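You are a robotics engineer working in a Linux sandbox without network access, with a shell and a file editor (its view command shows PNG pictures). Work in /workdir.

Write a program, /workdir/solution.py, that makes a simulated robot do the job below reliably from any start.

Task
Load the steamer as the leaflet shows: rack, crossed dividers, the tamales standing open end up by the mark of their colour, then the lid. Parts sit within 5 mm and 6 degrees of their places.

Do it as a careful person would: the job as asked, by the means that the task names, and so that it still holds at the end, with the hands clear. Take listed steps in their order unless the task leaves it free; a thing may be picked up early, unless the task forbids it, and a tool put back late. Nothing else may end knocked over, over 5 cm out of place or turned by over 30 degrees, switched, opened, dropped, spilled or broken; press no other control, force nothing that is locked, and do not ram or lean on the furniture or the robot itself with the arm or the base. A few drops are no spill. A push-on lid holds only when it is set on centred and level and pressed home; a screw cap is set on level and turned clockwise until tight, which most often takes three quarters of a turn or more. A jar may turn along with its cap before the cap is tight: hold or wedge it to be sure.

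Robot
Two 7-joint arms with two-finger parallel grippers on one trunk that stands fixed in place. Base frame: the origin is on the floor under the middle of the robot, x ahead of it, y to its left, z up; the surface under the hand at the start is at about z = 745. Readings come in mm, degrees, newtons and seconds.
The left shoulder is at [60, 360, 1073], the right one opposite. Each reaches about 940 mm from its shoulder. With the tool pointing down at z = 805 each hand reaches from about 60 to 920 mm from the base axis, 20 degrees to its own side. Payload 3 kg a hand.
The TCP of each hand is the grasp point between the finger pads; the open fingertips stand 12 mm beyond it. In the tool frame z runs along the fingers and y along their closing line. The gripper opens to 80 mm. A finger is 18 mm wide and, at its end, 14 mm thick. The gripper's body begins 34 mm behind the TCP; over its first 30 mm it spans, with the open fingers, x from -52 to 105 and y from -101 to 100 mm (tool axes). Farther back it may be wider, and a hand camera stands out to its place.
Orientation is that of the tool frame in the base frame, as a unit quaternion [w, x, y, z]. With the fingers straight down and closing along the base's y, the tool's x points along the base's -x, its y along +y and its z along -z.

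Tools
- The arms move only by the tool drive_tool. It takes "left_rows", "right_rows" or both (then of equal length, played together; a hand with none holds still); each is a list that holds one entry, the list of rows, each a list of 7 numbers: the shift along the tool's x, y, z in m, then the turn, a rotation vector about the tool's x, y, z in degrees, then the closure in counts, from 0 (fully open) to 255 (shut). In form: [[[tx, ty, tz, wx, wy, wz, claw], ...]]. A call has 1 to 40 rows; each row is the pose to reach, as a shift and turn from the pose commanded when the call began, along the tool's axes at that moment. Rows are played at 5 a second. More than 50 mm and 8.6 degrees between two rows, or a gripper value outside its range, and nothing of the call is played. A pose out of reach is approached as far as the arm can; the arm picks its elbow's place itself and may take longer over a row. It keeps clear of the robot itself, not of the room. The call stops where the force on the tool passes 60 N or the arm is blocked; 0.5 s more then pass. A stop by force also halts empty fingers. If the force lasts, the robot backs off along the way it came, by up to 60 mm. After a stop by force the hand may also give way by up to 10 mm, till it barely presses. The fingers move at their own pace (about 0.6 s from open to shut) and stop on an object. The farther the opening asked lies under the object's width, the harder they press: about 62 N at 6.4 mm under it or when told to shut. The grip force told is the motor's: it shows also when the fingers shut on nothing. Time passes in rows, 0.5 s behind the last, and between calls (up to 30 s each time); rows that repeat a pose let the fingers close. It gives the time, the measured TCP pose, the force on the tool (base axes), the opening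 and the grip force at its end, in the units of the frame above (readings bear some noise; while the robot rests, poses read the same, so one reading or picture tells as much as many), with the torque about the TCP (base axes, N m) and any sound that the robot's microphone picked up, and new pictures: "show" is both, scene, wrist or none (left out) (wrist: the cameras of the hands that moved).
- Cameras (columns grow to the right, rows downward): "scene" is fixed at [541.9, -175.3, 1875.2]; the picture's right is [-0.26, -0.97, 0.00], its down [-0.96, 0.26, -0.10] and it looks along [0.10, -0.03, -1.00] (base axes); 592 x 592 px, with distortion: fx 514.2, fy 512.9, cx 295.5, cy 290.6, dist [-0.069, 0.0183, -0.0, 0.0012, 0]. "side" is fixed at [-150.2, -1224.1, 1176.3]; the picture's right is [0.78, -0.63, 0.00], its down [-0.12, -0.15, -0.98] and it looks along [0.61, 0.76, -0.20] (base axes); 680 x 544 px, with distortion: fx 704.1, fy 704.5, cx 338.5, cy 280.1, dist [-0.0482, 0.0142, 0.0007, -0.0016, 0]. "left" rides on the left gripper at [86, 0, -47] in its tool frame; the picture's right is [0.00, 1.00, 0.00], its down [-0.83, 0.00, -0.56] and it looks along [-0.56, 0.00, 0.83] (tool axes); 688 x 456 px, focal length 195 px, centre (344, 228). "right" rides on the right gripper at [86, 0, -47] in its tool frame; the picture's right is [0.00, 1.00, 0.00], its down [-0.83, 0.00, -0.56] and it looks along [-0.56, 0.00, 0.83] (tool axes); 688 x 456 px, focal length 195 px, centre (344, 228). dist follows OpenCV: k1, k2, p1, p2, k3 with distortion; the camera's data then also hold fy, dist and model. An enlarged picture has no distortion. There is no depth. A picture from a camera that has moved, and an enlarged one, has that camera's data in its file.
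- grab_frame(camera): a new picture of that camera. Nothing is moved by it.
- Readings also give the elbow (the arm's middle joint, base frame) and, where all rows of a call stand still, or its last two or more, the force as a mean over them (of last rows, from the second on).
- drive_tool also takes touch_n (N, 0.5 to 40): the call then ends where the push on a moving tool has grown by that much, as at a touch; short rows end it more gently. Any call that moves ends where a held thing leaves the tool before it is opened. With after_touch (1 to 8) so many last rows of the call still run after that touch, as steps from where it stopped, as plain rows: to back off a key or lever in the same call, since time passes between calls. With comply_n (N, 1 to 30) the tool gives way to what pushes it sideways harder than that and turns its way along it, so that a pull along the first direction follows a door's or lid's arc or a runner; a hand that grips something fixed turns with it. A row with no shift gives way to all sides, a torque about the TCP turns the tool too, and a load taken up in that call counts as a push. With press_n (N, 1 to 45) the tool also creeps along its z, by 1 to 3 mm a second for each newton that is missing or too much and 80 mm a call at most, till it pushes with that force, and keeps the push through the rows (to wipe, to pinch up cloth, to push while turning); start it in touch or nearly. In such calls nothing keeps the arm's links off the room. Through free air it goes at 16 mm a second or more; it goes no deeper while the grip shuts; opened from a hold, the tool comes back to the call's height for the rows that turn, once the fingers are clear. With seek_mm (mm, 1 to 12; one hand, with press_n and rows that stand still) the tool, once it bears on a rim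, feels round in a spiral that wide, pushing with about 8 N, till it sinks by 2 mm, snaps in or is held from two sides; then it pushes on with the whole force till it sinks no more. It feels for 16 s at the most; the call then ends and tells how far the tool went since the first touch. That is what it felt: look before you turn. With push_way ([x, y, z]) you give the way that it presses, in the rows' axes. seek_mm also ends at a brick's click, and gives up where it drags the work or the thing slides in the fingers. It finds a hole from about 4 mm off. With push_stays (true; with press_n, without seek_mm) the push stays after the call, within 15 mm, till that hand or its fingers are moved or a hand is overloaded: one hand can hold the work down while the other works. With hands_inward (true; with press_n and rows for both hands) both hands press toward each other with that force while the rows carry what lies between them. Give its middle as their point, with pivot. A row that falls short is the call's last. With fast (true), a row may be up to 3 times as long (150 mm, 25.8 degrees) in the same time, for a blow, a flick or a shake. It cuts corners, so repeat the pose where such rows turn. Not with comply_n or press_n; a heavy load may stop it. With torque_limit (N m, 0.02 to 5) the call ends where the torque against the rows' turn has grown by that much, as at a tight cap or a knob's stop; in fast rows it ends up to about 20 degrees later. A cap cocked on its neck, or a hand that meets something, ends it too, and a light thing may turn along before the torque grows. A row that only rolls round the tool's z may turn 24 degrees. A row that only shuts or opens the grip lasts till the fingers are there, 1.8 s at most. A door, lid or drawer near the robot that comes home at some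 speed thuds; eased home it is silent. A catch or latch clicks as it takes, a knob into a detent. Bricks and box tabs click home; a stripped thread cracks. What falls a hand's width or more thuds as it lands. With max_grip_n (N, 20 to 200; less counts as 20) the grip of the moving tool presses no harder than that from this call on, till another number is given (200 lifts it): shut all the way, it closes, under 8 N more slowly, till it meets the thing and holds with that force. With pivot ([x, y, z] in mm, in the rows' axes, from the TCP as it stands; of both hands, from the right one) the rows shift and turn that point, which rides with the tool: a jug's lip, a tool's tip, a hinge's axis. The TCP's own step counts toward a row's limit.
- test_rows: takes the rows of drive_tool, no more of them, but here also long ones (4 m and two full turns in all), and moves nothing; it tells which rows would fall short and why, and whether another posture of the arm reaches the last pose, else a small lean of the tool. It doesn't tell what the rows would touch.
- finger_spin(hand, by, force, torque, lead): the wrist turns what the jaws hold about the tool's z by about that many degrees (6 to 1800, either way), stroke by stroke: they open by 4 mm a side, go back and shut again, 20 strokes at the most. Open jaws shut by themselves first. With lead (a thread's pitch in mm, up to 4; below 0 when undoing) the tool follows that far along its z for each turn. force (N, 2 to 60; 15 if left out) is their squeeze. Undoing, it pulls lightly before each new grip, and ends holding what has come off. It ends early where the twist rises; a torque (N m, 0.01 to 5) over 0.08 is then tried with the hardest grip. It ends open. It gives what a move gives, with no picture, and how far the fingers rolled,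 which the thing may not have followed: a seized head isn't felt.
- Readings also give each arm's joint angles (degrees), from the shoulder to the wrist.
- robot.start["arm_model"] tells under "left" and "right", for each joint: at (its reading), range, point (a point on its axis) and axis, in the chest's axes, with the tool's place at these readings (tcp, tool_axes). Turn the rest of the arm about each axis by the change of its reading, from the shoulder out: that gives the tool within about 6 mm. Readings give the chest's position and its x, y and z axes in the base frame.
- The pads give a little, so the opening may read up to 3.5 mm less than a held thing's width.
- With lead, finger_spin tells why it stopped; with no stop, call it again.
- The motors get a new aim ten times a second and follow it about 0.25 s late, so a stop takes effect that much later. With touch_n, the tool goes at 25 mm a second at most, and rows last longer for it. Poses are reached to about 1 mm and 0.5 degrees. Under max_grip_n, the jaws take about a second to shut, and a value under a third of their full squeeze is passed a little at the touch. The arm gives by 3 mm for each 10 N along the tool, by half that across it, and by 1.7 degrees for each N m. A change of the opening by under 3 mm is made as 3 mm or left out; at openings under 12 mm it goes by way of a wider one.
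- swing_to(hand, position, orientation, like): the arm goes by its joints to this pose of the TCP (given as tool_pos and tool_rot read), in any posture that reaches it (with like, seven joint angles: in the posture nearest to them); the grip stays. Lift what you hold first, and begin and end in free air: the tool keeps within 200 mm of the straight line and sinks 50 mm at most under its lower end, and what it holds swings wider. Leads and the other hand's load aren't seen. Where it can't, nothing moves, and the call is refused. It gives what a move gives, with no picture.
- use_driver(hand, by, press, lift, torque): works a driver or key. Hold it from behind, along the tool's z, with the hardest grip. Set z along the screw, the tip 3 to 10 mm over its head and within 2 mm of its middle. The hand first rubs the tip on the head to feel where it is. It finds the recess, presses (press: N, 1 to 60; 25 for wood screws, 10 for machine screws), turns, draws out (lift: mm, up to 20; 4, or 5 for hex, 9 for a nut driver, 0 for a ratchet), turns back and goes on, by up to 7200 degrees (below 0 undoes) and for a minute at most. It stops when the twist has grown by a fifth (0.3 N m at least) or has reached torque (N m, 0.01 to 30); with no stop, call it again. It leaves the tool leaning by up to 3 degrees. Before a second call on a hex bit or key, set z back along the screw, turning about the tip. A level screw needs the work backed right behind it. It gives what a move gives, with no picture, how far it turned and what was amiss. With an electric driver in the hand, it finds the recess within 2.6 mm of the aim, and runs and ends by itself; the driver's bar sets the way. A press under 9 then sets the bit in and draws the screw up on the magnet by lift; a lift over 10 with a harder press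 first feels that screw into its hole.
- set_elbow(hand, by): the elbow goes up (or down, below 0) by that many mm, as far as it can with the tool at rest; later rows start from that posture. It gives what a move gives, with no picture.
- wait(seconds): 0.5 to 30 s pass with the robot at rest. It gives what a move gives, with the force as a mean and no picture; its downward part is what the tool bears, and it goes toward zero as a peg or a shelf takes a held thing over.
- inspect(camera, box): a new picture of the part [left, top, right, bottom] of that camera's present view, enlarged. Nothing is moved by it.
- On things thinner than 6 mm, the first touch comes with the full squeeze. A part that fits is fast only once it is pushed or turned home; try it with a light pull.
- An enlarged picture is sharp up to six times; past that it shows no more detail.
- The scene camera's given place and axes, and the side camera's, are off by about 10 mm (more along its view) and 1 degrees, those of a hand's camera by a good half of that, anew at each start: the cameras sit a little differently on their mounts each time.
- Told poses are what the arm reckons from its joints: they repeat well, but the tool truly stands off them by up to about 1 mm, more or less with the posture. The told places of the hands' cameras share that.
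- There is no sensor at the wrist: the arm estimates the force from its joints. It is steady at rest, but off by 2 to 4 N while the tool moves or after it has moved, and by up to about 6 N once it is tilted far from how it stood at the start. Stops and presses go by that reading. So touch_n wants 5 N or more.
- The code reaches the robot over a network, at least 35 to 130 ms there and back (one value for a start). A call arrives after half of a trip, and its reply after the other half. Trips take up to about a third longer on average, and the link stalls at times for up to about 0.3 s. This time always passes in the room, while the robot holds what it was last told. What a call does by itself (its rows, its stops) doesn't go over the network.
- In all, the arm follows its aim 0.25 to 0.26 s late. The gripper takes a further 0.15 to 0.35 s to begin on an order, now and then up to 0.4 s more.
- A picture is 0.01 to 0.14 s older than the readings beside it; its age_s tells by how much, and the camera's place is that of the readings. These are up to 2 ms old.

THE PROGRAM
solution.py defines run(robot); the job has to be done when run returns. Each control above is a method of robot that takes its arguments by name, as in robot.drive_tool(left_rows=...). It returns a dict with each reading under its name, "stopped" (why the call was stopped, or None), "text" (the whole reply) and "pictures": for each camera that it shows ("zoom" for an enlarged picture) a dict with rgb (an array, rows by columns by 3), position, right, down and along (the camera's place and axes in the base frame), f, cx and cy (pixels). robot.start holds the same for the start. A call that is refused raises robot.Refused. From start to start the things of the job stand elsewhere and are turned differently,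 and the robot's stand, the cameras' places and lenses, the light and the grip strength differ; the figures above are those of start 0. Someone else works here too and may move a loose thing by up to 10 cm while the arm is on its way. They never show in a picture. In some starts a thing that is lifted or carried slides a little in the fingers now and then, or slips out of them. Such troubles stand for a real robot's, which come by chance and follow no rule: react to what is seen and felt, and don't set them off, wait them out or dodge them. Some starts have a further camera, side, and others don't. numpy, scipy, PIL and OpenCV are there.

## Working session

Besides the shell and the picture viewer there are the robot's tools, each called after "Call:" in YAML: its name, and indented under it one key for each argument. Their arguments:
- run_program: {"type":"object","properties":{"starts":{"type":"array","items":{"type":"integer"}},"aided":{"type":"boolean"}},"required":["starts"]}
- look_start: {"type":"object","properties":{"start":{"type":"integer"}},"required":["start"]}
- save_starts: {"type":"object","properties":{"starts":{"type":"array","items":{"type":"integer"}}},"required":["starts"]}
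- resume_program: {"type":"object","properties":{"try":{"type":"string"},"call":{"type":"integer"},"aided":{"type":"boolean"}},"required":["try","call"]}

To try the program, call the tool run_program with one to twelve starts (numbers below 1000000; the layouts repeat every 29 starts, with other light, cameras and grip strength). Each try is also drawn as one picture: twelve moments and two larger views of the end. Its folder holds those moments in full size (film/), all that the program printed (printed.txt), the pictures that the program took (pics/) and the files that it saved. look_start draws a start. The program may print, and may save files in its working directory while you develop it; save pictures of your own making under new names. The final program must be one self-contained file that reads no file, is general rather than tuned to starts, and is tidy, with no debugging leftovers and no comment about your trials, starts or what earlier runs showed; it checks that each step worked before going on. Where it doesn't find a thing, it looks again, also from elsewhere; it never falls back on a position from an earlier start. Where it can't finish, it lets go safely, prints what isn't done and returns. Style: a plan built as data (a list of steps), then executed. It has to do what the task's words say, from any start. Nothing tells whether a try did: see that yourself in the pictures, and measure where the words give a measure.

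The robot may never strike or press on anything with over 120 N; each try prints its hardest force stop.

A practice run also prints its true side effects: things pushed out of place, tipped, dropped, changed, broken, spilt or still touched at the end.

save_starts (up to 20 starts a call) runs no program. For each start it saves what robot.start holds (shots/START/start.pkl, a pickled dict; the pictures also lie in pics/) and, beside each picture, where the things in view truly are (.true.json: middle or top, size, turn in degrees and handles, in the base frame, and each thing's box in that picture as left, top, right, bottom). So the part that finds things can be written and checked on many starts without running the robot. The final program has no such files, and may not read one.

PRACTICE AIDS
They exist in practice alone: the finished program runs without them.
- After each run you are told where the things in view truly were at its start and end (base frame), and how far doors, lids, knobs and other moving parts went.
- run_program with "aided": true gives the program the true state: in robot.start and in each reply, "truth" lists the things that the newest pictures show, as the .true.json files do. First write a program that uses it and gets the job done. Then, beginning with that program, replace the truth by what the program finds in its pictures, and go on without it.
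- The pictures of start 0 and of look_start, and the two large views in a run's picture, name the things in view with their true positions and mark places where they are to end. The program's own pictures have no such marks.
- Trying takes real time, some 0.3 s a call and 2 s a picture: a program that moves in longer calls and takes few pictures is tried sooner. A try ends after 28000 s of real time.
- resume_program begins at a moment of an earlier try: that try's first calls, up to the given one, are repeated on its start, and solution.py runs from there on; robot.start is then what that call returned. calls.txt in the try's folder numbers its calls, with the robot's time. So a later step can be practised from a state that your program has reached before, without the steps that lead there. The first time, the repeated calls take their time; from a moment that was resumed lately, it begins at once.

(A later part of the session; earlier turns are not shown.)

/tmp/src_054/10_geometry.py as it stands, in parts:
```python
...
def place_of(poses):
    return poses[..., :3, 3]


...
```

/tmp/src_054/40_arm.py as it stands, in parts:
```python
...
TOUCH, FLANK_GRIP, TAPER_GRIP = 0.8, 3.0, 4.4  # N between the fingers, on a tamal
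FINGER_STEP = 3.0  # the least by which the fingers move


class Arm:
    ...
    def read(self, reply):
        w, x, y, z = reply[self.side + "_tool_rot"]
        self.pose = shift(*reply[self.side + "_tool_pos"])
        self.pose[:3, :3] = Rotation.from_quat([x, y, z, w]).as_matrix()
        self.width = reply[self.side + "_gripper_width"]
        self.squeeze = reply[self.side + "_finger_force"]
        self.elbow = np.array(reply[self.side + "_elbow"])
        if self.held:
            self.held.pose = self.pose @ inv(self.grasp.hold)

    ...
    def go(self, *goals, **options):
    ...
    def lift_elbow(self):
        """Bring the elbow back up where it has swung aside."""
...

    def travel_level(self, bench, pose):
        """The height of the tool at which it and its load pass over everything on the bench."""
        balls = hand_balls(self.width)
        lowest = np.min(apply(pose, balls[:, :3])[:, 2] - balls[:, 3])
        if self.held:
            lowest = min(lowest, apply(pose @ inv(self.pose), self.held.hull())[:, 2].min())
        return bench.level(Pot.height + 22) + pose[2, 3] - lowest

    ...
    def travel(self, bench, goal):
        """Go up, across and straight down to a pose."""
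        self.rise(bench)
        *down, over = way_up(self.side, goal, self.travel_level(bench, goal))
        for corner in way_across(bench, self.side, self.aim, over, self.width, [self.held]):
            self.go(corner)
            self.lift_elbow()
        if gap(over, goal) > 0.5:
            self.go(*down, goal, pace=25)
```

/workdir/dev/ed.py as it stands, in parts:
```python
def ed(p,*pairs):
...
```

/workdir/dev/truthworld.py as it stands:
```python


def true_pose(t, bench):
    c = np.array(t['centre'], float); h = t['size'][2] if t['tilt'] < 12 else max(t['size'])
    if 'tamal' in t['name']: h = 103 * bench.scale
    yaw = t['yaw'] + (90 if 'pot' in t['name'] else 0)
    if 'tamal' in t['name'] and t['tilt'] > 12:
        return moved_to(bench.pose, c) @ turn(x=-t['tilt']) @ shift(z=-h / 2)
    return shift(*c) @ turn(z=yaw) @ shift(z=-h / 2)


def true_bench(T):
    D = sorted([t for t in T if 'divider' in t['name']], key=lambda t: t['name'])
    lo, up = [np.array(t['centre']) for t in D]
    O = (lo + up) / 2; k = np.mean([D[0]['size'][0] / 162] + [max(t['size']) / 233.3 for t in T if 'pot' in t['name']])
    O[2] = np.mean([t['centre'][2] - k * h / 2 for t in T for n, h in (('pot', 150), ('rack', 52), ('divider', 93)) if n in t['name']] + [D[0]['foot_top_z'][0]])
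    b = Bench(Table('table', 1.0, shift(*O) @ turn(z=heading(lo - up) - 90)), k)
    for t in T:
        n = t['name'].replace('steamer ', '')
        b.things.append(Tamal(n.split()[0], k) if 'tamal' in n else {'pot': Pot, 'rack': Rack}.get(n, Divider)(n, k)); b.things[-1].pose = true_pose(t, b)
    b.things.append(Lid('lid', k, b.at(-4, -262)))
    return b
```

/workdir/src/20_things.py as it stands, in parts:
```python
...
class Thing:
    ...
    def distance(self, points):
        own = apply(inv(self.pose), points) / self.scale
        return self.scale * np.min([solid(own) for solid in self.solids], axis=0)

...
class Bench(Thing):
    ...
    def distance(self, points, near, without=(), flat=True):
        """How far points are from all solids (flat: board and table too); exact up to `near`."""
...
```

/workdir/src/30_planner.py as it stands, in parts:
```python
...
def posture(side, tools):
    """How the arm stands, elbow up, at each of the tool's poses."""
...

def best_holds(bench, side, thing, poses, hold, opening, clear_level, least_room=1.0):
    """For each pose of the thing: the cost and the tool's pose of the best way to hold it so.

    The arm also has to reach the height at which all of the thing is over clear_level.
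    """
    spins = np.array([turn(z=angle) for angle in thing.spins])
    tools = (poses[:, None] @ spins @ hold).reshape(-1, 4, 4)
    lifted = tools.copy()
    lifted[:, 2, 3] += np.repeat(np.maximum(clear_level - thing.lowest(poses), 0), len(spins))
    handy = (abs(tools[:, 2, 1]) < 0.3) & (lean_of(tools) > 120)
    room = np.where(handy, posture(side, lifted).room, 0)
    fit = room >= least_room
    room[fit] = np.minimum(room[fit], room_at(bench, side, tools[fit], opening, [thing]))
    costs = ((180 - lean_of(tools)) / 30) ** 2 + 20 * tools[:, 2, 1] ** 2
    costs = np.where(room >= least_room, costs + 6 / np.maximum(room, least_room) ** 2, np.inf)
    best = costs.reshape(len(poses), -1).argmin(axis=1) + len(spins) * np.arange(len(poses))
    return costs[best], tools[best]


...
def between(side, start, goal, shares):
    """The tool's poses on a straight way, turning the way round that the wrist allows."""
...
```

Call:
run_program:
  starts: [202]
  aided: true

```text
start 202: the program ran to its end; ended at 54 s after 34 calls; force stops 0; side effects: none; picture: runs/057_start202/film.png
truly, at the start (base frame, mm): steamer pot middle [735.0, -138.0, 822.0], turned -97.0 degrees; steamer rack middle [839.0, 110.0, 773.0], turned -97.0 degrees; lower divider middle [820.0, -12.0, 793.0], turned -7.0 degrees; upper divider middle [789.0, -277.0, 793.0], turned -7.0 degrees; green tamal middle [594.0, -518.0, 789.0], turned 178.0 degrees; green tamal middle [590.0, -300.0, 798.0], turned -97.0 degrees; green tamal middle [704.0, 114.0, 798.0], turned -97.0 degrees; red tamal middle [647.0, -375.0, 798.0], turned -97.0 degrees; red tamal middle [697.0, 47.0, 798.0], turned -97.0 degrees; red tamal middle [647.0, 189.0, 798.0], turned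 -97.0 degrees; pink tamal middle [655.0, -308.0, 798.0], turned -97.0 degrees; pink tamal middle [794.0, 269.0, 774.0], turned -68.0 degrees; pink tamal middle [639.0, 121.0, 798.0], turned -97.0 degrees; yellow tamal middle [671.0, -536.0, 789.0], turned -135.0 degrees; yellow tamal middle [582.0, -368.0, 798.0], turned -97.0 degrees; yellow tamal middle [631.0, 54.0, 798.0], turned -97.0 degrees
truly, at the end (base frame, mm): steamer pot middle [735.0, -138.0, 822.0], turned -97.0 degrees; steamer rack middle [839.0, 110.0, 773.0], turned -97.0 degrees; lower divider middle [820.0, -12.0, 793.0], turned -7.0 degrees; upper divider middle [789.0, -277.0, 793.0], turned -7.0 degrees; green tamal middle [594.0, -518.0, 789.0], turned 178.0 degrees; green tamal middle [590.0, -300.0, 798.0], turned -97.0 degrees; green tamal middle [704.0, 114.0, 798.0], turned -97.0 degrees; red tamal middle [647.0, -375.0, 798.0], turned -97.0 degrees; red tamal middle [697.0, 47.0, 798.0], turned -97.0 degrees; red tamal middle [647.0, 189.0, 798.0], turned -97.0 degrees; pink tamal middle [655.0, -308.0, 798.0], turned -97.0 degrees; pink tamal middle [794.0, 269.0, 774.0], turned -68.0 degrees; pink tamal middle [639.0, 121.0, 798.0], turned -97.0 degrees; yellow tamal middle [671.0, -536.0, 789.0], turned -135.0 degrees; yellow tamal middle [582.0, -368.0, 798.0], turned -97.0 degrees; yellow tamal middle [631.0, 54.0, 798.0], turned -97.0 degrees
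r [  2  11   1 114   0  55   3] q3 1 dev 1 off 0.4 t9.0 | q3 -14 dev -13 off 0.5 t10.3 | q3 -14 dev -13 off 0.5 t11.0 | r [ 16  12 -14 114   3  55   1] q3 -14 dev -13 off 0.5 t11.8 | 
r [ 41  26 -31 104 -36  47  96] q3 -31 dev -53 off 0.3 t15.2 | q3 -19 dev -30 off 0.3 t16.3 | q3 -16 dev -25 off 0.4 t17.1 | r [ 27  23 -16 103 -43  50 100] q3 -16 dev -25 off 0.4 t17.9 | 
r [ 10   6   0 119 -15  63 -52] q3 0 dev 0 off 0.3 t23.7 | q3 -16 dev -9 off 0.3 t24.9 | q3 -16 dev -9 off 0.1 t25.7 | r [ 25   6 -16 119 -13  62 -54] q3 -16 dev -9 off 0.1 t26.5 | 
l [16 31 11 85 -6 65 28] q3 11 dev 19 off 0.8 t34.7 | q3 -3 dev -4 off 0.5 t35.9 | q3 -13 dev -23 off 0.5 t37.0 | l [ 35  31 -13  85   7  65  20] q3 -13 dev -23 off 0.5 t37.7 | 
l [ 48  63 -34  41 -11  82  93] q3 -34 dev -26 off 0.3 t42.9 | q3 -20 dev -14 off 1.2 t44.0 | q3 -20 dev -14 off 0.4 t44.9 | l [ 43  62 -20  39 -22  84  96] q3 -20 dev -14 off 0.4 t45.6 | 
l [ 21  29  12  86 -16  78 -33] q3 12 dev 22 off 0.4 t51.4 | q3 -5 dev -9 off 0.6 t52.6 | q3 -13 dev -22 off 0.7 t53.7 | l [ 41  29 -13  87  -4  77 -40] q3 -13 dev -22 off 0.5 t54.4 |
```

```bash
cd /workdir && export OMP_NUM_THREADS=1 && cat > /tmp/e.py <<'E'
import sys;sys.path.insert(0,'dev')
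from ed import ed
ed('src/40_arm.py','''        self.elbow = np.array(reply[self.side + "_elbow"])
''','''        self.elbow = np.array(reply[self.side + "_elbow"])
        self.joints = np.array(reply[self.side + "_joint angles"])
''',
"the fingers move\n","the fingers move\nTUCKED = -16.0  # the angle of the third joint with the elbow a little inward\n",
'''    def travel_level(''','''    def tuck_elbow(self):
        """Swing the elbow inward, by small steps so that the tool stays where it is."""
        x, y, z, w = Rotation.from_matrix(self.aim[:3, :3]).as_quat().tolist()
        for _ in range(4):
            by = min(1.25 * (self.joints[2] - TUCKED), 20)
            if by > 8 and self.joints[1] > 10:
                with suppress(self.robot.Refused):
                    self.read(self.robot.swing_to(
                        hand=self.side, position=place_of(self.aim).tolist(), orientation=[w, x, y, z],
                        like=(self.joints + (by, 0, -by, 0, 0, 0, 0)).tolist()))

    def cross(self, bench, goal):
        """Go straight to a pose, stopping to tuck the elbow in where the arm nears furniture."""
        way = between(self.side, self.aim, goal, np.linspace(0.2, 1, 5))
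        near = np.r_[elbow_room(bench, self.side, way) < 110, False]
        for pose, now, next_ in zip([*way[:-1], goal], near, near[1:]):
            if now or next_ or pose is goal:
                self.go(pose)
                self.lift_elbow()
            if now or next_:
                self.tuck_elbow()

    def travel_level(''',
'''            self.go(corner)
            self.lift_elbow()
''','''            self.cross(bench, corner)
''')
ed('src/30_planner.py','def best_holds(','''def elbow_room(bench, side, tools):
    """How many mm the forearm stays from the furniture at each of the tool's poses."""
    balls = posture(side, tools).balls
    return (bench.table.distance(balls[..., :3]) - balls[..., 3]).min(axis=1)


def best_holds(''')
E
python3 /tmp/e.py; f(){ awk -v a=$2 -v b=$3 '/^[0-9]/{n=$1} n+0>=a && n+0<=b && !/inspect|pinch|wedge|match/' runs/$1/log.txt | sed -E 's/ F \[[^]]*\]//;s/ +/ /g' | cut -c1-200; }; n=$(grep -B1 "does not go down" runs/056_start204/log.txt | head -1 | cut -d' ' -f1); f 056_start204 $((n-5)) $n; dev/lg.sh 056_start213 | grep -E "yellow" | grep -v close | tail -22 | cut -c1-110 | grep -v held; dev/lg.sh 056_start210 | grep -E "m rack.*inpot|m (low|upp).*inpot|held.*(low|upp)" | cut -c1-120
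```

```text
542 838.9 l settle bring set_down [813.3 2.2 845.8] w 31.6 4.3 q [ 46 65 -28 64 -18 35 76]
 held [-6.1 0.1 0.3] pink tamal err [1.7 0.4 5.5] lean 1.0/0
545 840.1 l settle bring set_down [813.3 2.1 845.5] w 31.6 4.7 q [ 47 65 -29 65 -18 34 77]
546 842.6 l lower bring set_down [814.4 2.4 809.7] w 31.6 5.0 q [ 46 70 -29 61 -18 33 79]
547 843.5 l lower bring set_down [813.1 2.1 814.3] w 31.6 4.2 q [ 46 69 -29 62 -18 34 78]
## stand each pink tamal by its mark: the pink tamal does not go down
 == approach yellow right 10
875 0.28 m yellow [-1. -0.4 0.5] 0.1/0
877 0.30 m yellow [-0.8 -0. 0.5] 0.1/0
879 0.30 m yellow [-0.9 -0.1 0.6] 0.0/0
926 0.65 0.46 m yellow [-1.9 -1.4 -0.1] 1.1/0 inpot [-63.2 -22. 85.3]
926 0.44 m yellow [-0.5 -2. -0.1] 1.4/0 inpot [-20.4 -63.1 85.1]
 ## stand each yellow by its mark: no grasp brings the yellow tamal to its place
946 0.01 0.01 0.63 0.24 0.27 0.27 0.27 0.27 m yellow [-0.7 0.3 0.9] 0.0/0
 == approach yellow right 0
950 0.42 m yellow [-0.3 -0.3 1.] 0.1/0
952 0.44 m yellow [-0.5 -0.4 1.1] 0.1/0
954 0.43 m yellow [-0.6 -0.3 1.2] 0.1/0
1000 0.64 0.45 m yellow [-3.3 -1.5 -0.3] 0.9/0 inpot [-63.4 -21.9 85.3]
1000 0.46 m yellow [-1.6 -2.3 -0.3] 1.4/0 inpot [-20.1 -63.2 85.1]
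1000 0.39 m yellow [0.9 -1.6 -0.2] 3.0/0 inpot [-24. -28.5 85.3]
1001 0.45 m yellow [-3.5 -1.5 -0.3] 0.7/0 inpot [-63.6 -21.9 85.3]
1001 0.46 m yellow [-1.6 -2.3 -0.3] 1.4/0 inpot [-20.2 -63.2 85.1]
1001 0.40 m yellow [0.4 -1.6 -0.2] 2.6/0 inpot [-24.4 -28.6 85.4]
70 0.63 m rack [1.5 0.5 -0.5] 0.2/0 inpot [-1. 1.9 31.1]
73 0.67 0.60 m rack [1.5 0.7 -0.6] 0.2/0 inpot [-1. 2. 31.1]
92 0.44 0.58 held [-6. -0.1 49.8] lower [0.2 2.1 1.6] 0.2/0 yaw 0.2 inpot [0. -0.7 233.] pot [1. 2.1 0.4] 0.1/0 yaw 0.2
97 0.44 0.56 held [-5.8 -0.1 49.8] lower [1.2 2.5 1.5] 0.2/0 yaw 0.2 inpot [-0. 0.7 218.] pot [1.1 1.9 0.4] 0.0/0 yaw 0.
111 0.56 m lower [1.1 0.5 0.2] 1.0/0 yaw 0.2 inpot [1. -0.4 81.7]
129 0.42 0.54 held [-7.4 0.1 47.9] upper [-0.2 0.3 1.9] 0.3/0 yaw 0.3 inpot [-0.4 2.3 233.4] pot [-0. -0.1 0.3] 0.1/0 ya
133 0.42 0.52 held [-7.4 0.1 47.6] upper [0. 0.1 2.] 0.5/0 yaw 0.3 inpot [-0.3 -0. 218.5] pot [-0. 0. 0.3] 0.1/0 yaw 0.2
142 0.59 m upper [0. -1.4 -1.2] 1.4/0 yaw 0.1 inpot [0. -1.4 80.3]
570 0.47 0.52 held [6. 0.3 55.6] yellow [-0.4 -1. 1.4] 1.2/1 inpot [-21.2 -65.6 238.4] pot [0.2 0.2 -0.1] 0.1/0 yaw 0.2
574 0.48 0.52 held [6.1 0.4 55.4] yellow [0.1 -1. 2.] 0.4/1 inpot [-21.9 -64.4 224.1] pot [0.3 -0. -0.2] 0.1/0 yaw 0.2
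610 0.45 0.51 held [-0.8 -0.4 57.2] yellow [1.8 1. 1.] 1.0/1 inpot [-64. -22.1 237.9] pot [0.9 0.1 -0.3] 0.2/0 yaw 0.1
618 0.46 0.51 held [-0.5 -0.3 56.9] yellow [0.8 0.3 1.3] 0.3/0 inpot [-65. -22.1 224.2] pot [0.9 0.3 -0.3] 0.2/0 yaw 0.1
658 0.46 0.51 held [9.5 -0.2 54.9] yellow [-0.5 0.9 2.1] 1.6/0 inpot [-27.7 -26.8 238.9] pot [-1. 0.2 -0.1] 0.2/0 yaw 0.
662 0.49 0.51 held [10.4 -0.3 54.5] yellow [-1.4 1.6 1.7] 1.0/2 inpot [-28.4 -27.2 224.5] pot [-1.2 0.4 -0.1] 0.2/0 yaw 
```

```bash
cd /workdir && ls && cat build.sh && wc -l src/* && cat src/00_header* src/40_arm*
```

```text
build.sh
dev
mont.py
pics
runs
shots
solution.py
src
start0
v
#!/bin/bash
# build.sh stub | dev | final
cd /workdir
case $1 in
stub) cat src/[0-5]*.py dev/truthworld.py dev/stub.py src/80_job.py dev/log.py > solution.py;;
dev) cat src/*.py dev/truthworld.py dev/log.py $2 > solution.py;;
final) cat src/*.py > solution.py;;
esac
python3 -c "import ast;ast.parse(open('solution.py').read())"; wc -l solution.py
python3 dev/names.py
   23 src/00_header.py
   98 src/10_geometry.py
   56 src/15_edges.py
  353 src/20_things.py
  260 src/30_planner.py
  190 src/40_arm.py
  229 src/50_view.py
  261 src/60_eyes.py
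  307 src/80_job.py
 1777 total
"""Load the tamal steamer: rack, crossed dividers, twelve tamales and the lid.

The plan is a list of steps (PLAN). Each step looks at its thing, chooses
an arm and a grasp that keep clear of everything else, carries the thing, and
looks again to see that it sits where it should.
"""
from collections import namedtuple
from contextlib import suppress
from itertools import chain

import cv2
import numpy as np
from numpy.linalg import inv, norm
from scipy.optimize import least_squares
from scipy.spatial.transform import Rotation


class Setback(Exception):
    """Something did not go as planned: look again and try anew."""


def first(entry):
    return entry[0]


# ---------------------------------------------------------------------------
# The arms
# ---------------------------------------------------------------------------

TOUCH, FLANK_GRIP, TAPER_GRIP = 0.8, 3.0, 4.4  # N between the fingers, on a tamal
FINGER_STEP = 3.0  # the least by which the fingers move
TUCKED = -16.0  # the angle of the third joint with the elbow a little inward


class Arm:
    def __init__(self, robot, side):
        self.robot, self.side = robot, side
        self.held = self.grasp = self.origin = None  # the thing in the hand, how, and where it was
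        self.read(robot.start)
        self.aim, self.opening = self.pose, self.width  # as asked; pose and width as measured
        self.parked = False

    def read(self, reply):
        w, x, y, z = reply[self.side + "_tool_rot"]
        self.pose = shift(*reply[self.side + "_tool_pos"])
        self.pose[:3, :3] = Rotation.from_quat([x, y, z, w]).as_matrix()
        self.width = reply[self.side + "_gripper_width"]
        self.squeeze = reply[self.side + "_finger_force"]
        self.elbow = np.array(reply[self.side + "_elbow"])
        self.joints = np.array(reply[self.side + "_joint angles"])
        if self.held:
            self.held.pose = self.pose @ inv(self.grasp.hold)

    def drive(self, poses, **options):
        """Play the poses as rows; tell whether they ran to their end."""
        claw = float(np.clip(255 * (1 - self.opening / 80), 0, 255))
        rows = [[*(place_of(step) / 1000).round(7).tolist(), *turn_of(step).round(4).tolist(), claw]
                for step in inv(self.aim) @ np.array(poses)]
        reply = self.robot.drive_tool(**{self.side + "_rows": [rows]}, **options)
        self.read(reply)
        self.aim = moved_to(poses[-1], place_of(self.pose)) if reply["stopped"] else poses[-1]
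        self.parked = False
        return not reply["stopped"]

    def try_go(self, goal, pace=45.0, **options):
        """Go straight to a pose, easing in and out, by `pace` mm a row at the most."""
        way = between(self.side, self.aim, goal, np.linspace(0, 1, 21))
        angle = 20 * max(norm(turn_of(step)) for step in inv(way[:-1]) @ way[1:])
        length = gap(self.aim, goal)
        count = int(max(1.5 * length / pace, 1.5 * angle / 8.2, np.sqrt(length / 3))) + 1
        if count > 40:
            return self.try_go(way[10], pace, **options) and self.try_go(goal, pace, **options)
        shares = np.arange(1, count + 1) / count
        done = self.drive(between(self.side, self.aim, goal, shares ** 2 * (3 - 2 * shares)), **options)
        # Rows start from the robot's own aim, which is not told: let the readings correct ours.
        miss = inv(self.aim) @ self.pose
        trust = 1.0 if norm(place_of(miss)) > 5 or norm(turn_of(miss)) > 2 else 0.25
        self.aim = self.aim @ shift(*trust * place_of(miss)) @ turn(*trust * turn_of(miss))
        return done

    def go(self, *goals, **options):
        for goal in goals:
            done = self.try_go(goal, **options)
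            if self.held and not self.holds():
                raise Setback("the %s has slipped out" % self.held.name)
            if not done:
                raise Setback("the %s hand met something" % self.side)
            if gap(self.pose, goal) > 8:
                raise Setback("the %s hand fell short" % self.side)

    def settle(self, goal, within=0.5, **options):
        """Go to a pose until the tool, and what it holds, stand right over their places."""
        points = apply(inv(self.pose), self.held.hull()) if self.held else np.zeros((1, 3))
        for attempt in range(6):
            self.go(raised(goal, 0.6 * (attempt % 2)), **options)
            if norm((apply(self.pose, points) - apply(goal, points))[:, :2], axis=1).max() < within:
                return
            within += 0.05

    def open_to(self, width):
        self.opening = width
        self.drive([self.aim])

    def grip(self, width):
        """Shut on a rigid thing; tell whether it is there."""
        self.open_to(0)
        return abs(self.width - width) < min(4, 0.6 * width)

    def pinch(self, width, force):
        """Close on a soft thing with little more than this force; tell whether it is there.

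        Fingers that are held up short of the opening asked go on to crush it. So they close
        by their smallest step, which passes that opening, from ever nearer to the thing.
        """
        start = width + 3.0
        for _ in range(14):
            self.open_to(start)
            before = self.width
            for step in (1.9, 2.1, 2.3):
                if self.width > before - 0.7:
                    self.open_to(before - step)
            held_up = self.width - (before - FINGER_STEP)
            if self.squeeze > force or self.holds() and held_up > 0.6:
                self.hold_still()
                return True
            start -= np.clip(0.8 - held_up, 0.25, 0.55 if self.squeeze > 0.4 else 0.8)
            self.open_to(start + 4.5)
        return False

    def hold_still(self):
        """Ask for an opening so little wider that the fingers neither move nor press on."""
        self.opening = self.width + 1.0

    def wedge(self, force):
        """Slide the fingers down a tapering thing until they press with this force."""
        felt = self.squeeze
        for _ in range(13):
            if felt < force:
                self.drive([raised(self.aim, -1.1)])
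                self.hold_still()
                felt += 0.65 * (self.squeeze - felt)
        return felt > 0.6 * force

    def close_on(self, thing, width):
        """Take a thing between the fingers in the way that suits it; tell whether it is there."""
        if not isinstance(thing, Tamal):
            return self.grip(width)
        if thing.fallen:
            return self.pinch(width, FLANK_GRIP)
        self.go(raised(self.aim, 4))
        return self.pinch(width - 1, TOUCH) and self.wedge(TAPER_GRIP)

    def holds(self):
        return self.width > 0.8 and self.squeeze > 0.6

    def release(self):
        width = max(self.width, self.grasp.width if self.held else 0)
        self.held = None
        self.open_to(min(width + RELEASE_PLAY, 80))

    def lift_elbow(self):
        """Bring the elbow back up where it has swung aside."""
        shoulder = SHOULDERS[self.side]
        wrist = posture(self.side, self.pose[None]).balls[0, 0, :3]
        line = unit(wrist - shoulder)
        out = self.elbow - shoulder - line * dot(self.elbow - shoulder, line)
        top = unit(UP - line * line[2]) * norm(out)
        if norm(top - out) > 90:
            self.read(self.robot.set_elbow(hand=self.side, by=float(top[2] - out[2])))

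    def tuck_elbow(self):
        """Swing the elbow inward, by small steps so that the tool stays where it is."""
        x, y, z, w = Rotation.from_matrix(self.aim[:3, :3]).as_quat().tolist()
        for _ in range(4):
            by = min(1.25 * (self.joints[2] - TUCKED), 20)
            if by > 8 and self.joints[1] > 10:
                with suppress(self.robot.Refused):
                    self.read(self.robot.swing_to(
                        hand=self.side, position=place_of(self.aim).tolist(), orientation=[w, x, y, z],
                        like=(self.joints + (by, 0, -by, 0, 0, 0, 0)).tolist()))

    def cross(self, bench, goal):
        """Go straight to a pose, stopping to tuck the elbow in where the arm nears furniture."""
        way = between(self.side, self.aim, goal, np.linspace(0.2, 1, 5))
        near = np.r_[elbow_room(bench, self.side, way) < 110, False]
        for pose, now, next_ in zip([*way[:-1], goal], near, near[1:]):
            if now or next_ or pose is goal:
                self.go(pose)
                self.lift_elbow()
            if now or next_:
                self.tuck_elbow()

    def travel_level(self, bench, pose):
        """The height of the tool at which it and its load pass over everything on the bench."""
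        balls = hand_balls(self.width)
        lowest = np.min(apply(pose, balls[:, :3])[:, 2] - balls[:, 3])
        if self.held:
            lowest = min(lowest, apply(pose @ inv(self.pose), self.held.hull())[:, 2].min())
        return bench.level(Pot.height + 22) + pose[2, 3] - lowest

    def rise(self, bench):
        level = self.travel_level(bench, self.aim)
        if level > self.aim[2, 3] + 3:
            self.go(*way_up(self.side, self.aim, level), pace=30)

    def travel(self, bench, goal):
        """Go up, across and straight down to a pose."""
        self.rise(bench)
        *down, over = way_up(self.side, goal, self.travel_level(bench, goal))
        for corner in way_across(bench, self.side, self.aim, over, self.width, [self.held]):
            self.cross(bench, corner)
        if gap(over, goal) > 0.5:
            self.go(*down, goal, pace=25)
```

```bash
cd /workdir && cat src/80_job*
```

```text
# ---------------------------------------------------------------------------
# The job
# ---------------------------------------------------------------------------

ATTEMPTS = 5  # at each step
RACK_PLAY = 2.2  # how far off the middle the rack's post may be for the dividers to pass it
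LOOKOUTS = np.array([(-210, -90, 260), (-100, -235, 250), (-270, -270, 250)])  # over the bench, right hand


class Job:
    def __init__(self, robot):
        self.robot = robot
        self.arms = {side: Arm(robot, side) for side in ("right", "left")}
        self.eyes = Eyes(robot, self.arms)
        self.bench = self.spot = None  # spot: the pot's pose for loading
        self.attempt = 0

    # -- Getting out of the way, and looking round

    def park(self, arm):
        """Hold the hand in front of its shoulder, its camera facing the middle of the bench."""
        if not arm.parked:
            place = SHOULDERS[arm.side] * [1, 1.05, 1] + [290, 0, 15]
            yaw = heading(place_of(self.bench.at(-135, 0)) - place)
            arm.travel(self.bench, tool_pose(place, 0.8 * yaw, -25))
            if not arm.held:
                arm.open_to(80)
            arm.parked = True

    def park_all(self, but=None):
        for arm in self.arms.values():
            if arm is not but:
                self.park(arm)

    def tour(self, arm):
        """Pictures of the bench from this arm's side, taken from other places at each attempt."""
        bench, views = self.bench, []
        self.park_all(but=arm)
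        for x, y, z in LOOKOUTS + ring(30 * min(self.attempt, 1), 0, 110 * self.attempt):
            poses = np.array([tool_pose(place_of(bench.at(x - back, MIRROR[arm.side] * y, z)), 0)
                              for back in range(0, 200, 15)])
            arm.travel(bench, poses[np.argmax(np.minimum(room_at(bench, arm.side, poses, 80), 2))])
            views += self.eyes.look(arm, bench, margin=150)
        return views

    def survey(self):
        eyes, views = self.eyes, []
        for arm in self.arms.values():
            back = max(arm.aim[0, 3] - 330, 0)
            arm.go(shift(-back, 0.12 * back * MIRROR[arm.side], max(1080 - arm.aim[2, 3], 0)) @ arm.aim)
        eyes.find_table()
        self.bench = eyes.bench
        for arm in self.arms.values():
            views += self.tour(arm)
            eyes.find_pads(arm)
            if len(views) == len(LOOKOUTS):
                eyes.find_board(views)
            eyes.calibrate([*views, eyes.overview], (8, 5, 3))
        self.park_all()
        eyes.find_all(views + eyes.look_down())

    def withdraw(self):
        """Park the hands, letting go of all but a thing that is still carried."""
        for arm in self.arms.values():
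            if arm.held and not arm.holds():
                self.bench.let_fall(arm.held)
                arm.release()
            elif not arm.held and not arm.parked:
                arm.release()
        self.park_all()

    def look_again(self):
        self.withdraw()
        views = [view for arm in self.arms.values() if not arm.held for view in self.tour(arm)]
        self.park_all()
        self.eyes.find_again(views + self.eyes.look_down())

    # -- Handling one thing

    def approach(self, arm, thing, pick, width):
        """Bring the open fingers round a thing, by what the hand's camera shows; give the hold."""
        hold, views = inv(thing.pose) @ pick, []
        self.park_all(but=arm)
        arm.rise(self.bench)
        arm.open_to(width + APPROACH_PLAY)
        arm.travel(self.bench, raised(pick, 60))
        for height in (22, 0):
            views += self.eyes.look(arm, thing)
            self.eyes.confirm(thing, views)
            arm.go(raised(thing.pose @ hold, height), pace=12, touch_n=8)
        self.eyes.confirm(thing, views + self.eyes.look(arm, thing))
        arm.settle(thing.pose @ hold, touch_n=8)
        return hold

    def slide_pot(self):
        """Draw the pot by its rim to where both hands reach into it."""
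        bench, pot = self.bench, self.bench.pot
        self.spot = loading_spot(bench)
        side, pick = best_slide(bench, self.spot)
        if not side or gap(pot.pose, self.spot) < SLIDE_PLAY:
            self.spot = pot.pose
            return
        arm = self.arms[side]
        self.approach(arm, pot, pick, 6)
        if not arm.grip(4):
            raise Setback("the fingers missed the pot's rim")
        way = shift(*(place_of(self.spot) - place_of(pot.pose))[:2])
        arm.go(way @ arm.aim, pace=8, touch_n=28)
        pot.pose = way @ pot.pose
        arm.release()
        self.look_in(arm, pot)
        if gap(pot.pose, self.spot) > 10:
            raise Setback("the pot did not follow")

    def look_in(self, arm, thing):
        """Rise from a thing that has been let go, and see where it has come to rest."""
        views = []
        for _ in range(2):
            arm.go(*way_up(arm.side, arm.aim, arm.aim[2, 3] + 35), pace=15)
            views += self.eyes.look(arm, thing)
        self.eyes.measure(thing, views + self.eyes.look_across(thing), thing.sway, thing.pose)

    def take(self, thing, move):
        arm = self.arms[move.side]
        hold = self.approach(arm, thing, move.pick, move.grasp.width)
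        if not arm.close_on(thing, move.grasp.width):
            raise Setback("the fingers missed the %s" % thing.name)
        arm.held, arm.origin, thing.in_pot = thing, thing.pose, None
        x, _, z = place_of(inv(thing.pose @ hold) @ arm.pose)  # along y the fingers centre it
        arm.grasp = move.grasp._replace(hold=hold @ shift(x, 0, z))
        arm.go(raised(arm.aim, 35), pace=10)
        return arm

    def bring(self, arm, pose):
        """Carry a held thing over a pose, see how it sits in the fingers, and lower it."""
        bench, thing = self.bench, arm.held
        around = [bench.pot] if bench.pot.is_under(pose) else []
        base = (around or [bench])[0]
        depth = max(bench.level(Pot.height + 8 if around else 40) - thing.lowest(pose), 12)
        pose = inv(base.pose) @ pose
        arm.travel(bench, raised(base.pose @ pose @ arm.grasp.hold, depth + 14))
        for _ in range(2):
            self.eyes.measure_held(arm, *around)
            arm.settle(raised(base.pose @ pose @ arm.grasp.hold, depth))
        self.lower(arm, base.pose @ pose)

    def set_down(self, arm, choices=()):
        """Bring a held thing to the first list of targets that it can reach, or at worst back."""
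        thing = arm.held
        pose = next_release(self.bench, arm, chain(choices, [[(arm.origin, 0.0, (1.0, 3.0, 6.0))]]))
        if pose is None:
            raise Setback("the %s cannot be set down" % thing.name)
        self.bring(arm, pose)
        arm.release()
        self.bench.let_fall(thing)
        if isinstance(thing, Tamal) and thing.in_pot is not None:
            self.check_pot(thing.name)
        else:
            self.look_in(arm, thing)

    def check_pot(self, *names):
        """See from above how the things of these names stand in the pot."""
        self.park_all()
        view = self.eyes.look_into_pot()
        for thing in self.bench.things:
            if thing.name in names and thing.in_pot is not None:
                self.eyes.measure(thing, [view])

    def lower(self, arm, pose):
        """Lower a held thing straight to a pose, feeling for the way in where it sticks."""
        thing = arm.held
        tools = np.array([pose @ shift(x, y) @ turn(z=yaw) @ arm.grasp.hold for x, y, yaw in thing.feelers])
        if room_at(self.bench, arm.side, tools, arm.grasp.width + RELEASE_PLAY, [thing])[0] < 0.25:
            raise Setback("the %s has shifted in the fingers" % thing.name)
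        for index, tool in enumerate(tools):
            if index:
                arm.settle(raised(tool, arm.aim[2, 3] - tool[2, 3]), within=0.3)
            arm.try_go(tool, thing.pace, touch_n=6)
            if arm.pose[2, 3] < tool[2, 3] + 3:
                return
            arm.go(raised(arm.aim, 8))
        raise Setback("the %s does not go down" % thing.name)

    def carrier(self):
        return next((arm for arm in self.arms.values() if arm.held), None)

    def vacancies(self, name, seats):
        """The places of those seats in which no thing of that name was last seen."""
        places = [self.bench.pot.place(seat) for seat in seats]
        for thing in self.bench.named(name):
            leniently = thing.seated or self.attempt > 1
            rest = [place for place in places if thing.in_pot is None or not thing.is_at(place, leniently)]
            thing.seated, places = len(rest) < len(places), rest
        return places

    # -- The steps

    def load(self, name, *seats):
        """Fill seats in the pot with things of that name, taking them anew where needed."""
        bench = self.bench
        for _ in range(3 + 2 * len(seats)):
            if not self.vacancies(name, seats):
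                return
            in_the_way = self.attempt and name in bench.slots
            if not self.carrier() and (in_the_way or gap(bench.pot.pose, self.spot) > 15):
                self.slide_pot()
            place = self.vacancies(name, seats)[0]
            loose = [thing for thing in bench.named(name) if not thing.seated]
            askew = [thing for thing in loose if thing.in_pot is not None]
            arm = self.carrier() or self.take(*next_move(bench, askew or loose, place))
            self.set_down(arm, stages(bench, arm.held, place))
        raise Setback("the %s does not stay in its place" % name)

    def load_over_rack(self, name, seat):
        """Put in the first divider, once the rack's post is where the dividers leave room for it."""
        rack, = self.bench.named("rack")
        for _ in range(5):
            self.check_pot("rack")
            if norm(rack.in_pot[:2, 3]) < RACK_PLAY or not self.vacancies(name, [seat]):
                return self.load(name, seat)
            self.prod(rack, *self.bench.named(name), seat)
        raise Setback("the rack does not come to the middle")

    def prod(self, rack, divider, seat):
        """Push the rack toward the pot's middle with a divider, since no finger gets at it."""
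        bench, arm = self.bench, self.carrier()
        if not arm:
            onward = [(bench.pot.place(seat), 0.0, divider.falls)]
            move, = best_moves(bench, divider, [divider.pose], prodding_targets(bench), onward)
            if move.cost == np.inf:
                raise Setback("no grasp brings the divider to the rack")
            arm = self.take(divider, move)
        self.park(arm)
        pose = next_release(bench, arm, [prodding_targets(bench)])
        if pose is None:
            self.set_down(arm)
            return self.slide_pot()
        self.bring(arm, pose)
        way = (place_of(bench.pot.pose) - place_of(rack.pose)) * [1, 1, 0]
        start, face = arm.aim, divider.pose[:3, 1]
        arm.settle(shift(*way + PROD_PLAY * face * np.sign(dot(face, way))) @ start, pace=2, touch_n=10)
        arm.go(start, pace=4)

    def review(self, *loads):
        """Look over things that were put in before, and set right those that have moved."""
        self.check_pot(*(name for name, *_ in loads))
        for load in loads:
            self.load(*load)

    # -- Working through the plan

    def do(self, step):
        """Try a step a few times, looking anew in between; tell whether it worked."""
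        for self.attempt in range(ATTEMPTS):
            try:
                if self.attempt and step.action is not Job.survey:
                    self.look_again()
                step.action(self, *step.details)
                return True
            except (Setback, self.robot.Refused) as setback:
                print("%s: %s" % (step.words, setback))
        return False

    def leave_off(self):
        """Put a carried thing back where it was, and clear the hands."""
        self.withdraw()
        arm = self.carrier()
        if arm:
            with suppress(Setback):
                self.set_down(arm)
            if arm.held:
                arm.travel(self.bench, raised(arm.origin @ arm.grasp.hold, 45))
                arm.try_go(arm.origin @ arm.grasp.hold, pace=3, touch_n=6)
                arm.release()
            self.park(arm)


Step = namedtuple("Step", "words action details", defaults=[()])

QUARTERS = [(colour + " tamal", *(Seat(x, y, Pot.shelf, mark - 45) for x, y in Pot.quarter))
            for colour, mark in Pot.marks.items()]

PLAN = [
    Step("find the things", Job.survey),
    Step("slide the pot within reach", Job.slide_pot),
    Step("put in the rack", Job.load, ("rack", Pot.seats["rack"])),
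    Step("put in the lower divider", Job.load_over_rack, ("lower divider", Pot.seats["lower divider"])),
    Step("cross it with the upper divider", Job.load, ("upper divider", Pot.seats["upper divider"])),
    *(Step("stand each %s by its mark" % quarter[0], Job.load, quarter) for quarter in QUARTERS),
    Step("see that all tamales stand", Job.review, QUARTERS),
    Step("put on the lid", Job.load, ("lid", Pot.seats["lid"])),
    Step("clear the hands", Job.withdraw),
]


def run(robot):
    job = Job(robot)
    for index, step in enumerate(PLAN):
        if not job.do(step):
            print("Not done: " + "; ".join(rest.words for rest in PLAN[index:]))
            if job.bench:
                with suppress(Setback, robot.Refused):
                    job.leave_off()
            return
    print("The steamer is loaded.")
```

```bash
cd /workdir && cat src/60_eyes*
```

```text
# ---------------------------------------------------------------------------
# Finding and measuring the things
# ---------------------------------------------------------------------------

class Eyes:
    def __init__(self, robot, arms):
        self.arms = arms
        self.cameras = {name: Camera(robot, name, arms) for name in ("scene", *arms)}
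        self.bench = self.overview = None
        self.pads = []  # sights of the finger pads, which tie the hands' cameras to the hands

    def sights(self, things, views):
        found = [(thing, view, view.visible_edges(thing, self.bench.things))
                 for thing in things for view in views]
        return [sight for sight in found if len(sight[2])]

    def look(self, arm, *things, margin=20):
        return [self.cameras[arm.side].look(*things, margin=margin)]

    def look_across(self, *things, margin=20):
        """Pictures by the hands that are parked."""
        return [self.cameras[side].look(*things, margin=margin)
                for side, arm in self.arms.items() if arm.parked]

    def look_down(self):
        halves = [grid((-280, 110), ys, (0, 100)) for ys in ((-20, 460), (-460, 20))]
        return [self.cameras["scene"].look_at(apply(self.bench.pose, half)) for half in halves]

    def look_into_pot(self):
        """A picture from above, shifted so that it shows the pot just where the hands saw it."""
        pot = self.bench.pot
        view = self.cameras["scene"].look(pot)
        known = self.locate(pot, [view]).expected
        fit(self.sights([pot], [view]), [Freedom(pot, (3, 3, 0, 0, 0, 1))])
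        view.pose, pot.pose = known @ inv(pot.pose) @ view.pose, known
        return view

    # -- The table, the board and the cameras' true poses

    def find_table(self):
        """Find the table roughly, from above, anywhere within the arms' reach."""
        self.overview = self.cameras["scene"].look_at(grid((480, 1020), (-800, 550), [WORK_HEIGHT]))
        table = Table("table", 1.0, shift(800, -100, WORK_HEIGHT + 10))
        score, table.pose = search(table, [self.overview], table.pose, (160, 330, 0, 0, 0, 14), 10)
        if score < table.least_likeness:
            raise Setback("the table does not show")
        self.bench, self.pads = Bench(table, 1.05), []

    def find_board(self, views):
        """Find the table in a hand's pictures, and then the board, well within its edges."""
        bench, table = self.bench, self.bench.table
        _, table.pose = search(table, views, table.pose, (60, 60, 18, 0, 0, 3), 6)
        self.fit_table(views)
        self.align(self.overview, table, (60, 60, 30, 0, 0, 3), 6)
        found = []
        for scale in np.arange(0.93, 1.13, 0.015):
            board = Bench(table, scale)
            score, pose = search(board, [*views, self.overview], table.pose, (16, 24, 8, 0, 0, 1), 4)
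            corners = apply(inv(table.pose) @ pose, scale * grid(*board.board[:2], [-100]))
            found.append((score * (box(*table.top)(corners).max() < -12), scale, pose))
        _, bench.scale, bench.pose = max(found, key=first)

    def fit_table(self, views):
        table = self.bench.table
        fit(self.sights([table], views), [Freedom(table, (8, 8, 5, 0, 0, 1))], passes=(10, 6))

    def align(self, view, thing, reach, step):
        """Shift a camera so that it shows the thing where that is known to be."""
        score, pose = search(thing, [view], thing.pose, reach, step)
        if score < thing.least_likeness:
            raise Setback("the %s does not show" % thing.name)
        view.camera.pose = inv(view.told) @ thing.pose @ inv(pose) @ view.pose

    def find_pads(self, arm):
        view, = self.look(arm, Hand(arm.pose, arm.width), margin=14)
        hand = min(view.hands, key=lambda one: gap(one.pose, arm.pose))
        self.align(view, hand, (22, 22, 22, 0, 0, 0), 2)
        self.pads.append((hand, view, hand.edges(None)))

    def calibrate(self, views, passes):
        """Fit the cameras, the board, its scale and the things on it to all pictures at once."""
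        things = [self.bench, *self.bench.things]
        freedoms = [Freedom(camera, (6, 6, 12, 0.7, 0.7, 0.7)) for camera in self.cameras.values()]
        freedoms += [Freedom(thing, (5, 5, 5, 0, 0, 2)) for thing in things]
        fit(self.pads + self.sights(things, views), freedoms, things, passes)

    def balance(self, views):
        """Take each camera's colour cast from the pot's bare rim."""
        pot = self.bench.pot
        rim = apply(pot.pose, pot.scale * ring(84.5, 151, range(0, 360, 5)))
        for camera in self.cameras.values():
            camera.cast = camera.shade_at(rim, views) - (0, 0.02, 0.09)

    def learn_fillings(self, views):
        """Take the shade of each filling from the tamal that has the least light, as in the pot."""
        camera = self.cameras["scene"]
        for colour in Pot.marks:
            tamales = self.bench.named(colour + " tamal")
            shades = [camera.shade_at(apply(one.pose, one.scale * ring(3, 94, range(0, 360, 45))), views)
                      for one in tamales if not one.fallen]
            for tamal in tamales if shades else ():
                tamal.filling = min(shades, key=first) - camera.cast

    def find_all(self, views):
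        bench = self.bench
        self.add([Pot("pot", bench.scale), Rack("rack", bench.scale), Lid("lid", bench.scale)], views)
        self.calibrate(views, (4, 2, 1.2))
        self.fit_table(views)
        self.balance(views)
        self.add([Divider(name, bench.scale) for name in bench.slots], views)
        self.add([Tamal(colour, bench.scale) for colour in 3 * list(Pot.marks)], views)
        self.learn_fillings(views)

    def add(self, things, views):
        for thing in things:
            if not self.find(thing, views):
                raise Setback("the %s does not show" % thing.name)
            self.bench.things.append(thing)

    def find_again(self, views):
        """Bring the poses of all loose things up to date, first of those that have not strayed."""
        held, strays = [arm.held for arm in self.arms.values()], []
        for thing in self.bench.things:
            if not thing.seated and thing not in held and not self.still_there(thing, views):
                strays.append(thing)
        for thing in strays:
            known = thing.pose, thing.in_pot
            if not (self.still_there(thing, views) or self.find_in_pot(thing) or self.find(thing, views)):
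                thing.pose, thing.in_pot = known
                raise Setback("the %s does not show" % thing.name)

    def still_there(self, thing, views):
        """Measure a thing if it shows near its expected pose; tell whether it does."""
        expected, enough = thing.pose, thing.sure_likeness
        if thing.in_pot is not None:
            views, enough = [self.look_into_pot(), *views], thing.likeness_in_pot
        if self.match(thing, views, thing.play()) < enough:
            thing.pose = expected
            return False
        self.measure(thing, views)
        return True

    # -- Things that may be anywhere

    def find(self, thing, views):
        """Look for a thing all over the table; tell whether it shows."""
        bench, thing.in_pot = self.bench, None
        if isinstance(thing, Divider):
            stand = bench.at(0, bench.slots[thing.name])
            guesses = [stand @ shift(along) for along in (0, -14, 14, -28, 28)]
        else:
            guesses = self.guesses(thing, views, [shift()], 4, 4)
        if isinstance(thing, Pot):
            guesses = [guess @ turn(z=yaw) for guess in guesses[:1] for yaw in range(0, 360, 12)]
        score = self.best_of(thing, views, guesses)
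        if isinstance(thing, Tamal) and score < thing.sure_likeness:
            leans = [shift(z=15 * np.sin(np.radians(lean))) @ turn(z=yaw) @ turn(y=lean)
                     for yaw, lean in grid(range(0, 360, 20), (20, 38, 55, 72, 90))]
            self.best_of(thing, views, [thing.pose, *self.guesses(thing, views, leans, 11, 8)])
            score = self.match(thing, views, thing.play())
        if score >= thing.least_likeness:
            self.measure(thing, views)
        return score >= thing.least_likeness

    def find_in_pot(self, thing):
        """Look for a tamal that stands anywhere in the pot; tell whether it shows."""
        if not isinstance(thing, Tamal):
            return False
        pot, views = self.bench.pot, [self.look_into_pot()]
        thing.in_pot = shift(z=pot.scale * Pot.shelf)
        thing.pose = pot.pose @ thing.in_pot
        score = self.match(thing, views, (68, 68, 0, 0, 0, 0))
        self.bench.note(thing)
        return score > thing.likeness_in_pot and pot.is_under(thing.pose)

    def guesses(self, thing, views, turns, step, count):
        """The likeliest poses of a thing that rests somewhere, turned in one of these ways."""
        bench = self.bench
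        places = bench.ground(apply(bench.pose, grid(range(-275, 110, step), range(-440, 440, step), [0])))
        poses = (nudges(np.c_[places, 0 * places])[:, None] @ np.array(turns)).reshape(-1, 4, 4)
        poses = poses[~thing.clashes(poses, bench.things)]
        thing.pose = shift(*places.mean(axis=0))
        for every in (7, 1):  # sift by a few edges first
            sights = [(thing, view, thing.edges(place_of(view.pose) - place_of(thing.pose))[index % every::every])
                      for index, view in enumerate(views)]
            scores = partial_likeness(thing, sights, poses, 1.3 + 0.3 * step)
            poses = poses[np.argsort(-scores)[:len(poses) // 12]]
        if len(turns) > 1:
            poses = climb(thing, sights, poses, step / 2)
            poses = poses[~thing.clashes(poses, bench.things)]
        guesses = []
        while len(poses) and len(guesses) < count:
            guesses.append(poses[0])
            middles = thing.middle(poses)
            poses = poses[(gap(poses, poses[0]) > 20) | (norm(middles - middles[0], axis=1) > 20)]
        return guesses

    def best_of(self, thing, views, guesses):
        found = []
        for thing.pose in guesses:
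            score, thing.pose = search(thing, self.near(thing, views), thing.frame, thing.play(), 4, self.bench.things)
            found.append((score if self.has_its_colour(thing, views) else 0, thing.pose))
        score, thing.pose = max(found, key=first)
        return score and self.match(thing, views, thing.play())

    def has_its_colour(self, thing, views):
        """Whether no tamal of another colour fits better at the thing's pose."""
        if not isinstance(thing, Tamal):
            return True
        own = thing.colour
        scores = {thing.colour: likeness(thing, self.sights([thing], views), thing.pose[None], 1)[0]
                  for thing.colour in Pot.marks}
        thing.colour = own
        return scores[own] == max(scores.values())

    # -- Things whose poses are roughly known

    def near(self, thing, views):
        return [view for view in views if view.pixels_per_mm(thing) > 0.45]

    def match(self, thing, views, reach, frame=None):
        """Move a thing to where it matches the pictures best, within reach; tell its likeness."""
        frame = thing.frame if frame is None else frame
        found = [(*search(thing, self.near(thing, views), frame, reach, 2.5, self.bench.things), thing.stretch)
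                 for thing.stretch in thing.stretches]
        score, thing.pose, thing.stretch = max(found, key=first)
        return score

    def locate(self, thing, views, reach=None, frame=None):
        """Make sure that a thing shows near its expected pose; tell how far that may be off."""
        reach = thing.play() if reach is None else reach
        freedom = Freedom(thing, np.divide(reach, 4) + (0.5, 0.5, 0.5, 0.2, 0.2, 0.2),
                          thing.frame if frame is None else frame)
        if self.match(thing, views, reach, frame) < thing.least_likeness:
            thing.pose = freedom.expected
            raise Setback("the %s is not where it should be" % thing.name)
        return freedom

    def measure(self, thing, views, reach=None, frame=None):
        freedom = self.locate(thing, views, reach, frame)
        fit(self.sights([thing], views), [freedom])
        self.bench.note(thing)

    def confirm(self, thing, views):
        """Measure a thing in a series of pictures, making sure that the last still shows it."""
        self.measure(thing, views)
        if likeness(thing, self.sights([thing], views[-1:]), thing.pose[None], 0.6)[0] < 0.7 * thing.least_likeness:
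            raise Setback("the %s has moved" % thing.name)

    def measure_held(self, arm, *around):
        """See how the held thing sits in the fingers, and where the things round it are."""
        thing = arm.held
        own, across = self.look(arm, thing, *around), self.look_across(thing, *around)
        freedoms = [self.locate(thing, own + across, thing.slip, arm.pose)]
        freedoms += [self.locate(other, own + across) for other in around]
        freedoms += [Freedom(view, (1.5, 1.5, 0, 0, 0, 0.1)) for view in across]
        fit(self.sights([thing, *around], own + across), freedoms)
        arm.grasp = arm.grasp._replace(hold=inv(thing.pose) @ arm.pose)
        self.bench.note(thing)
```

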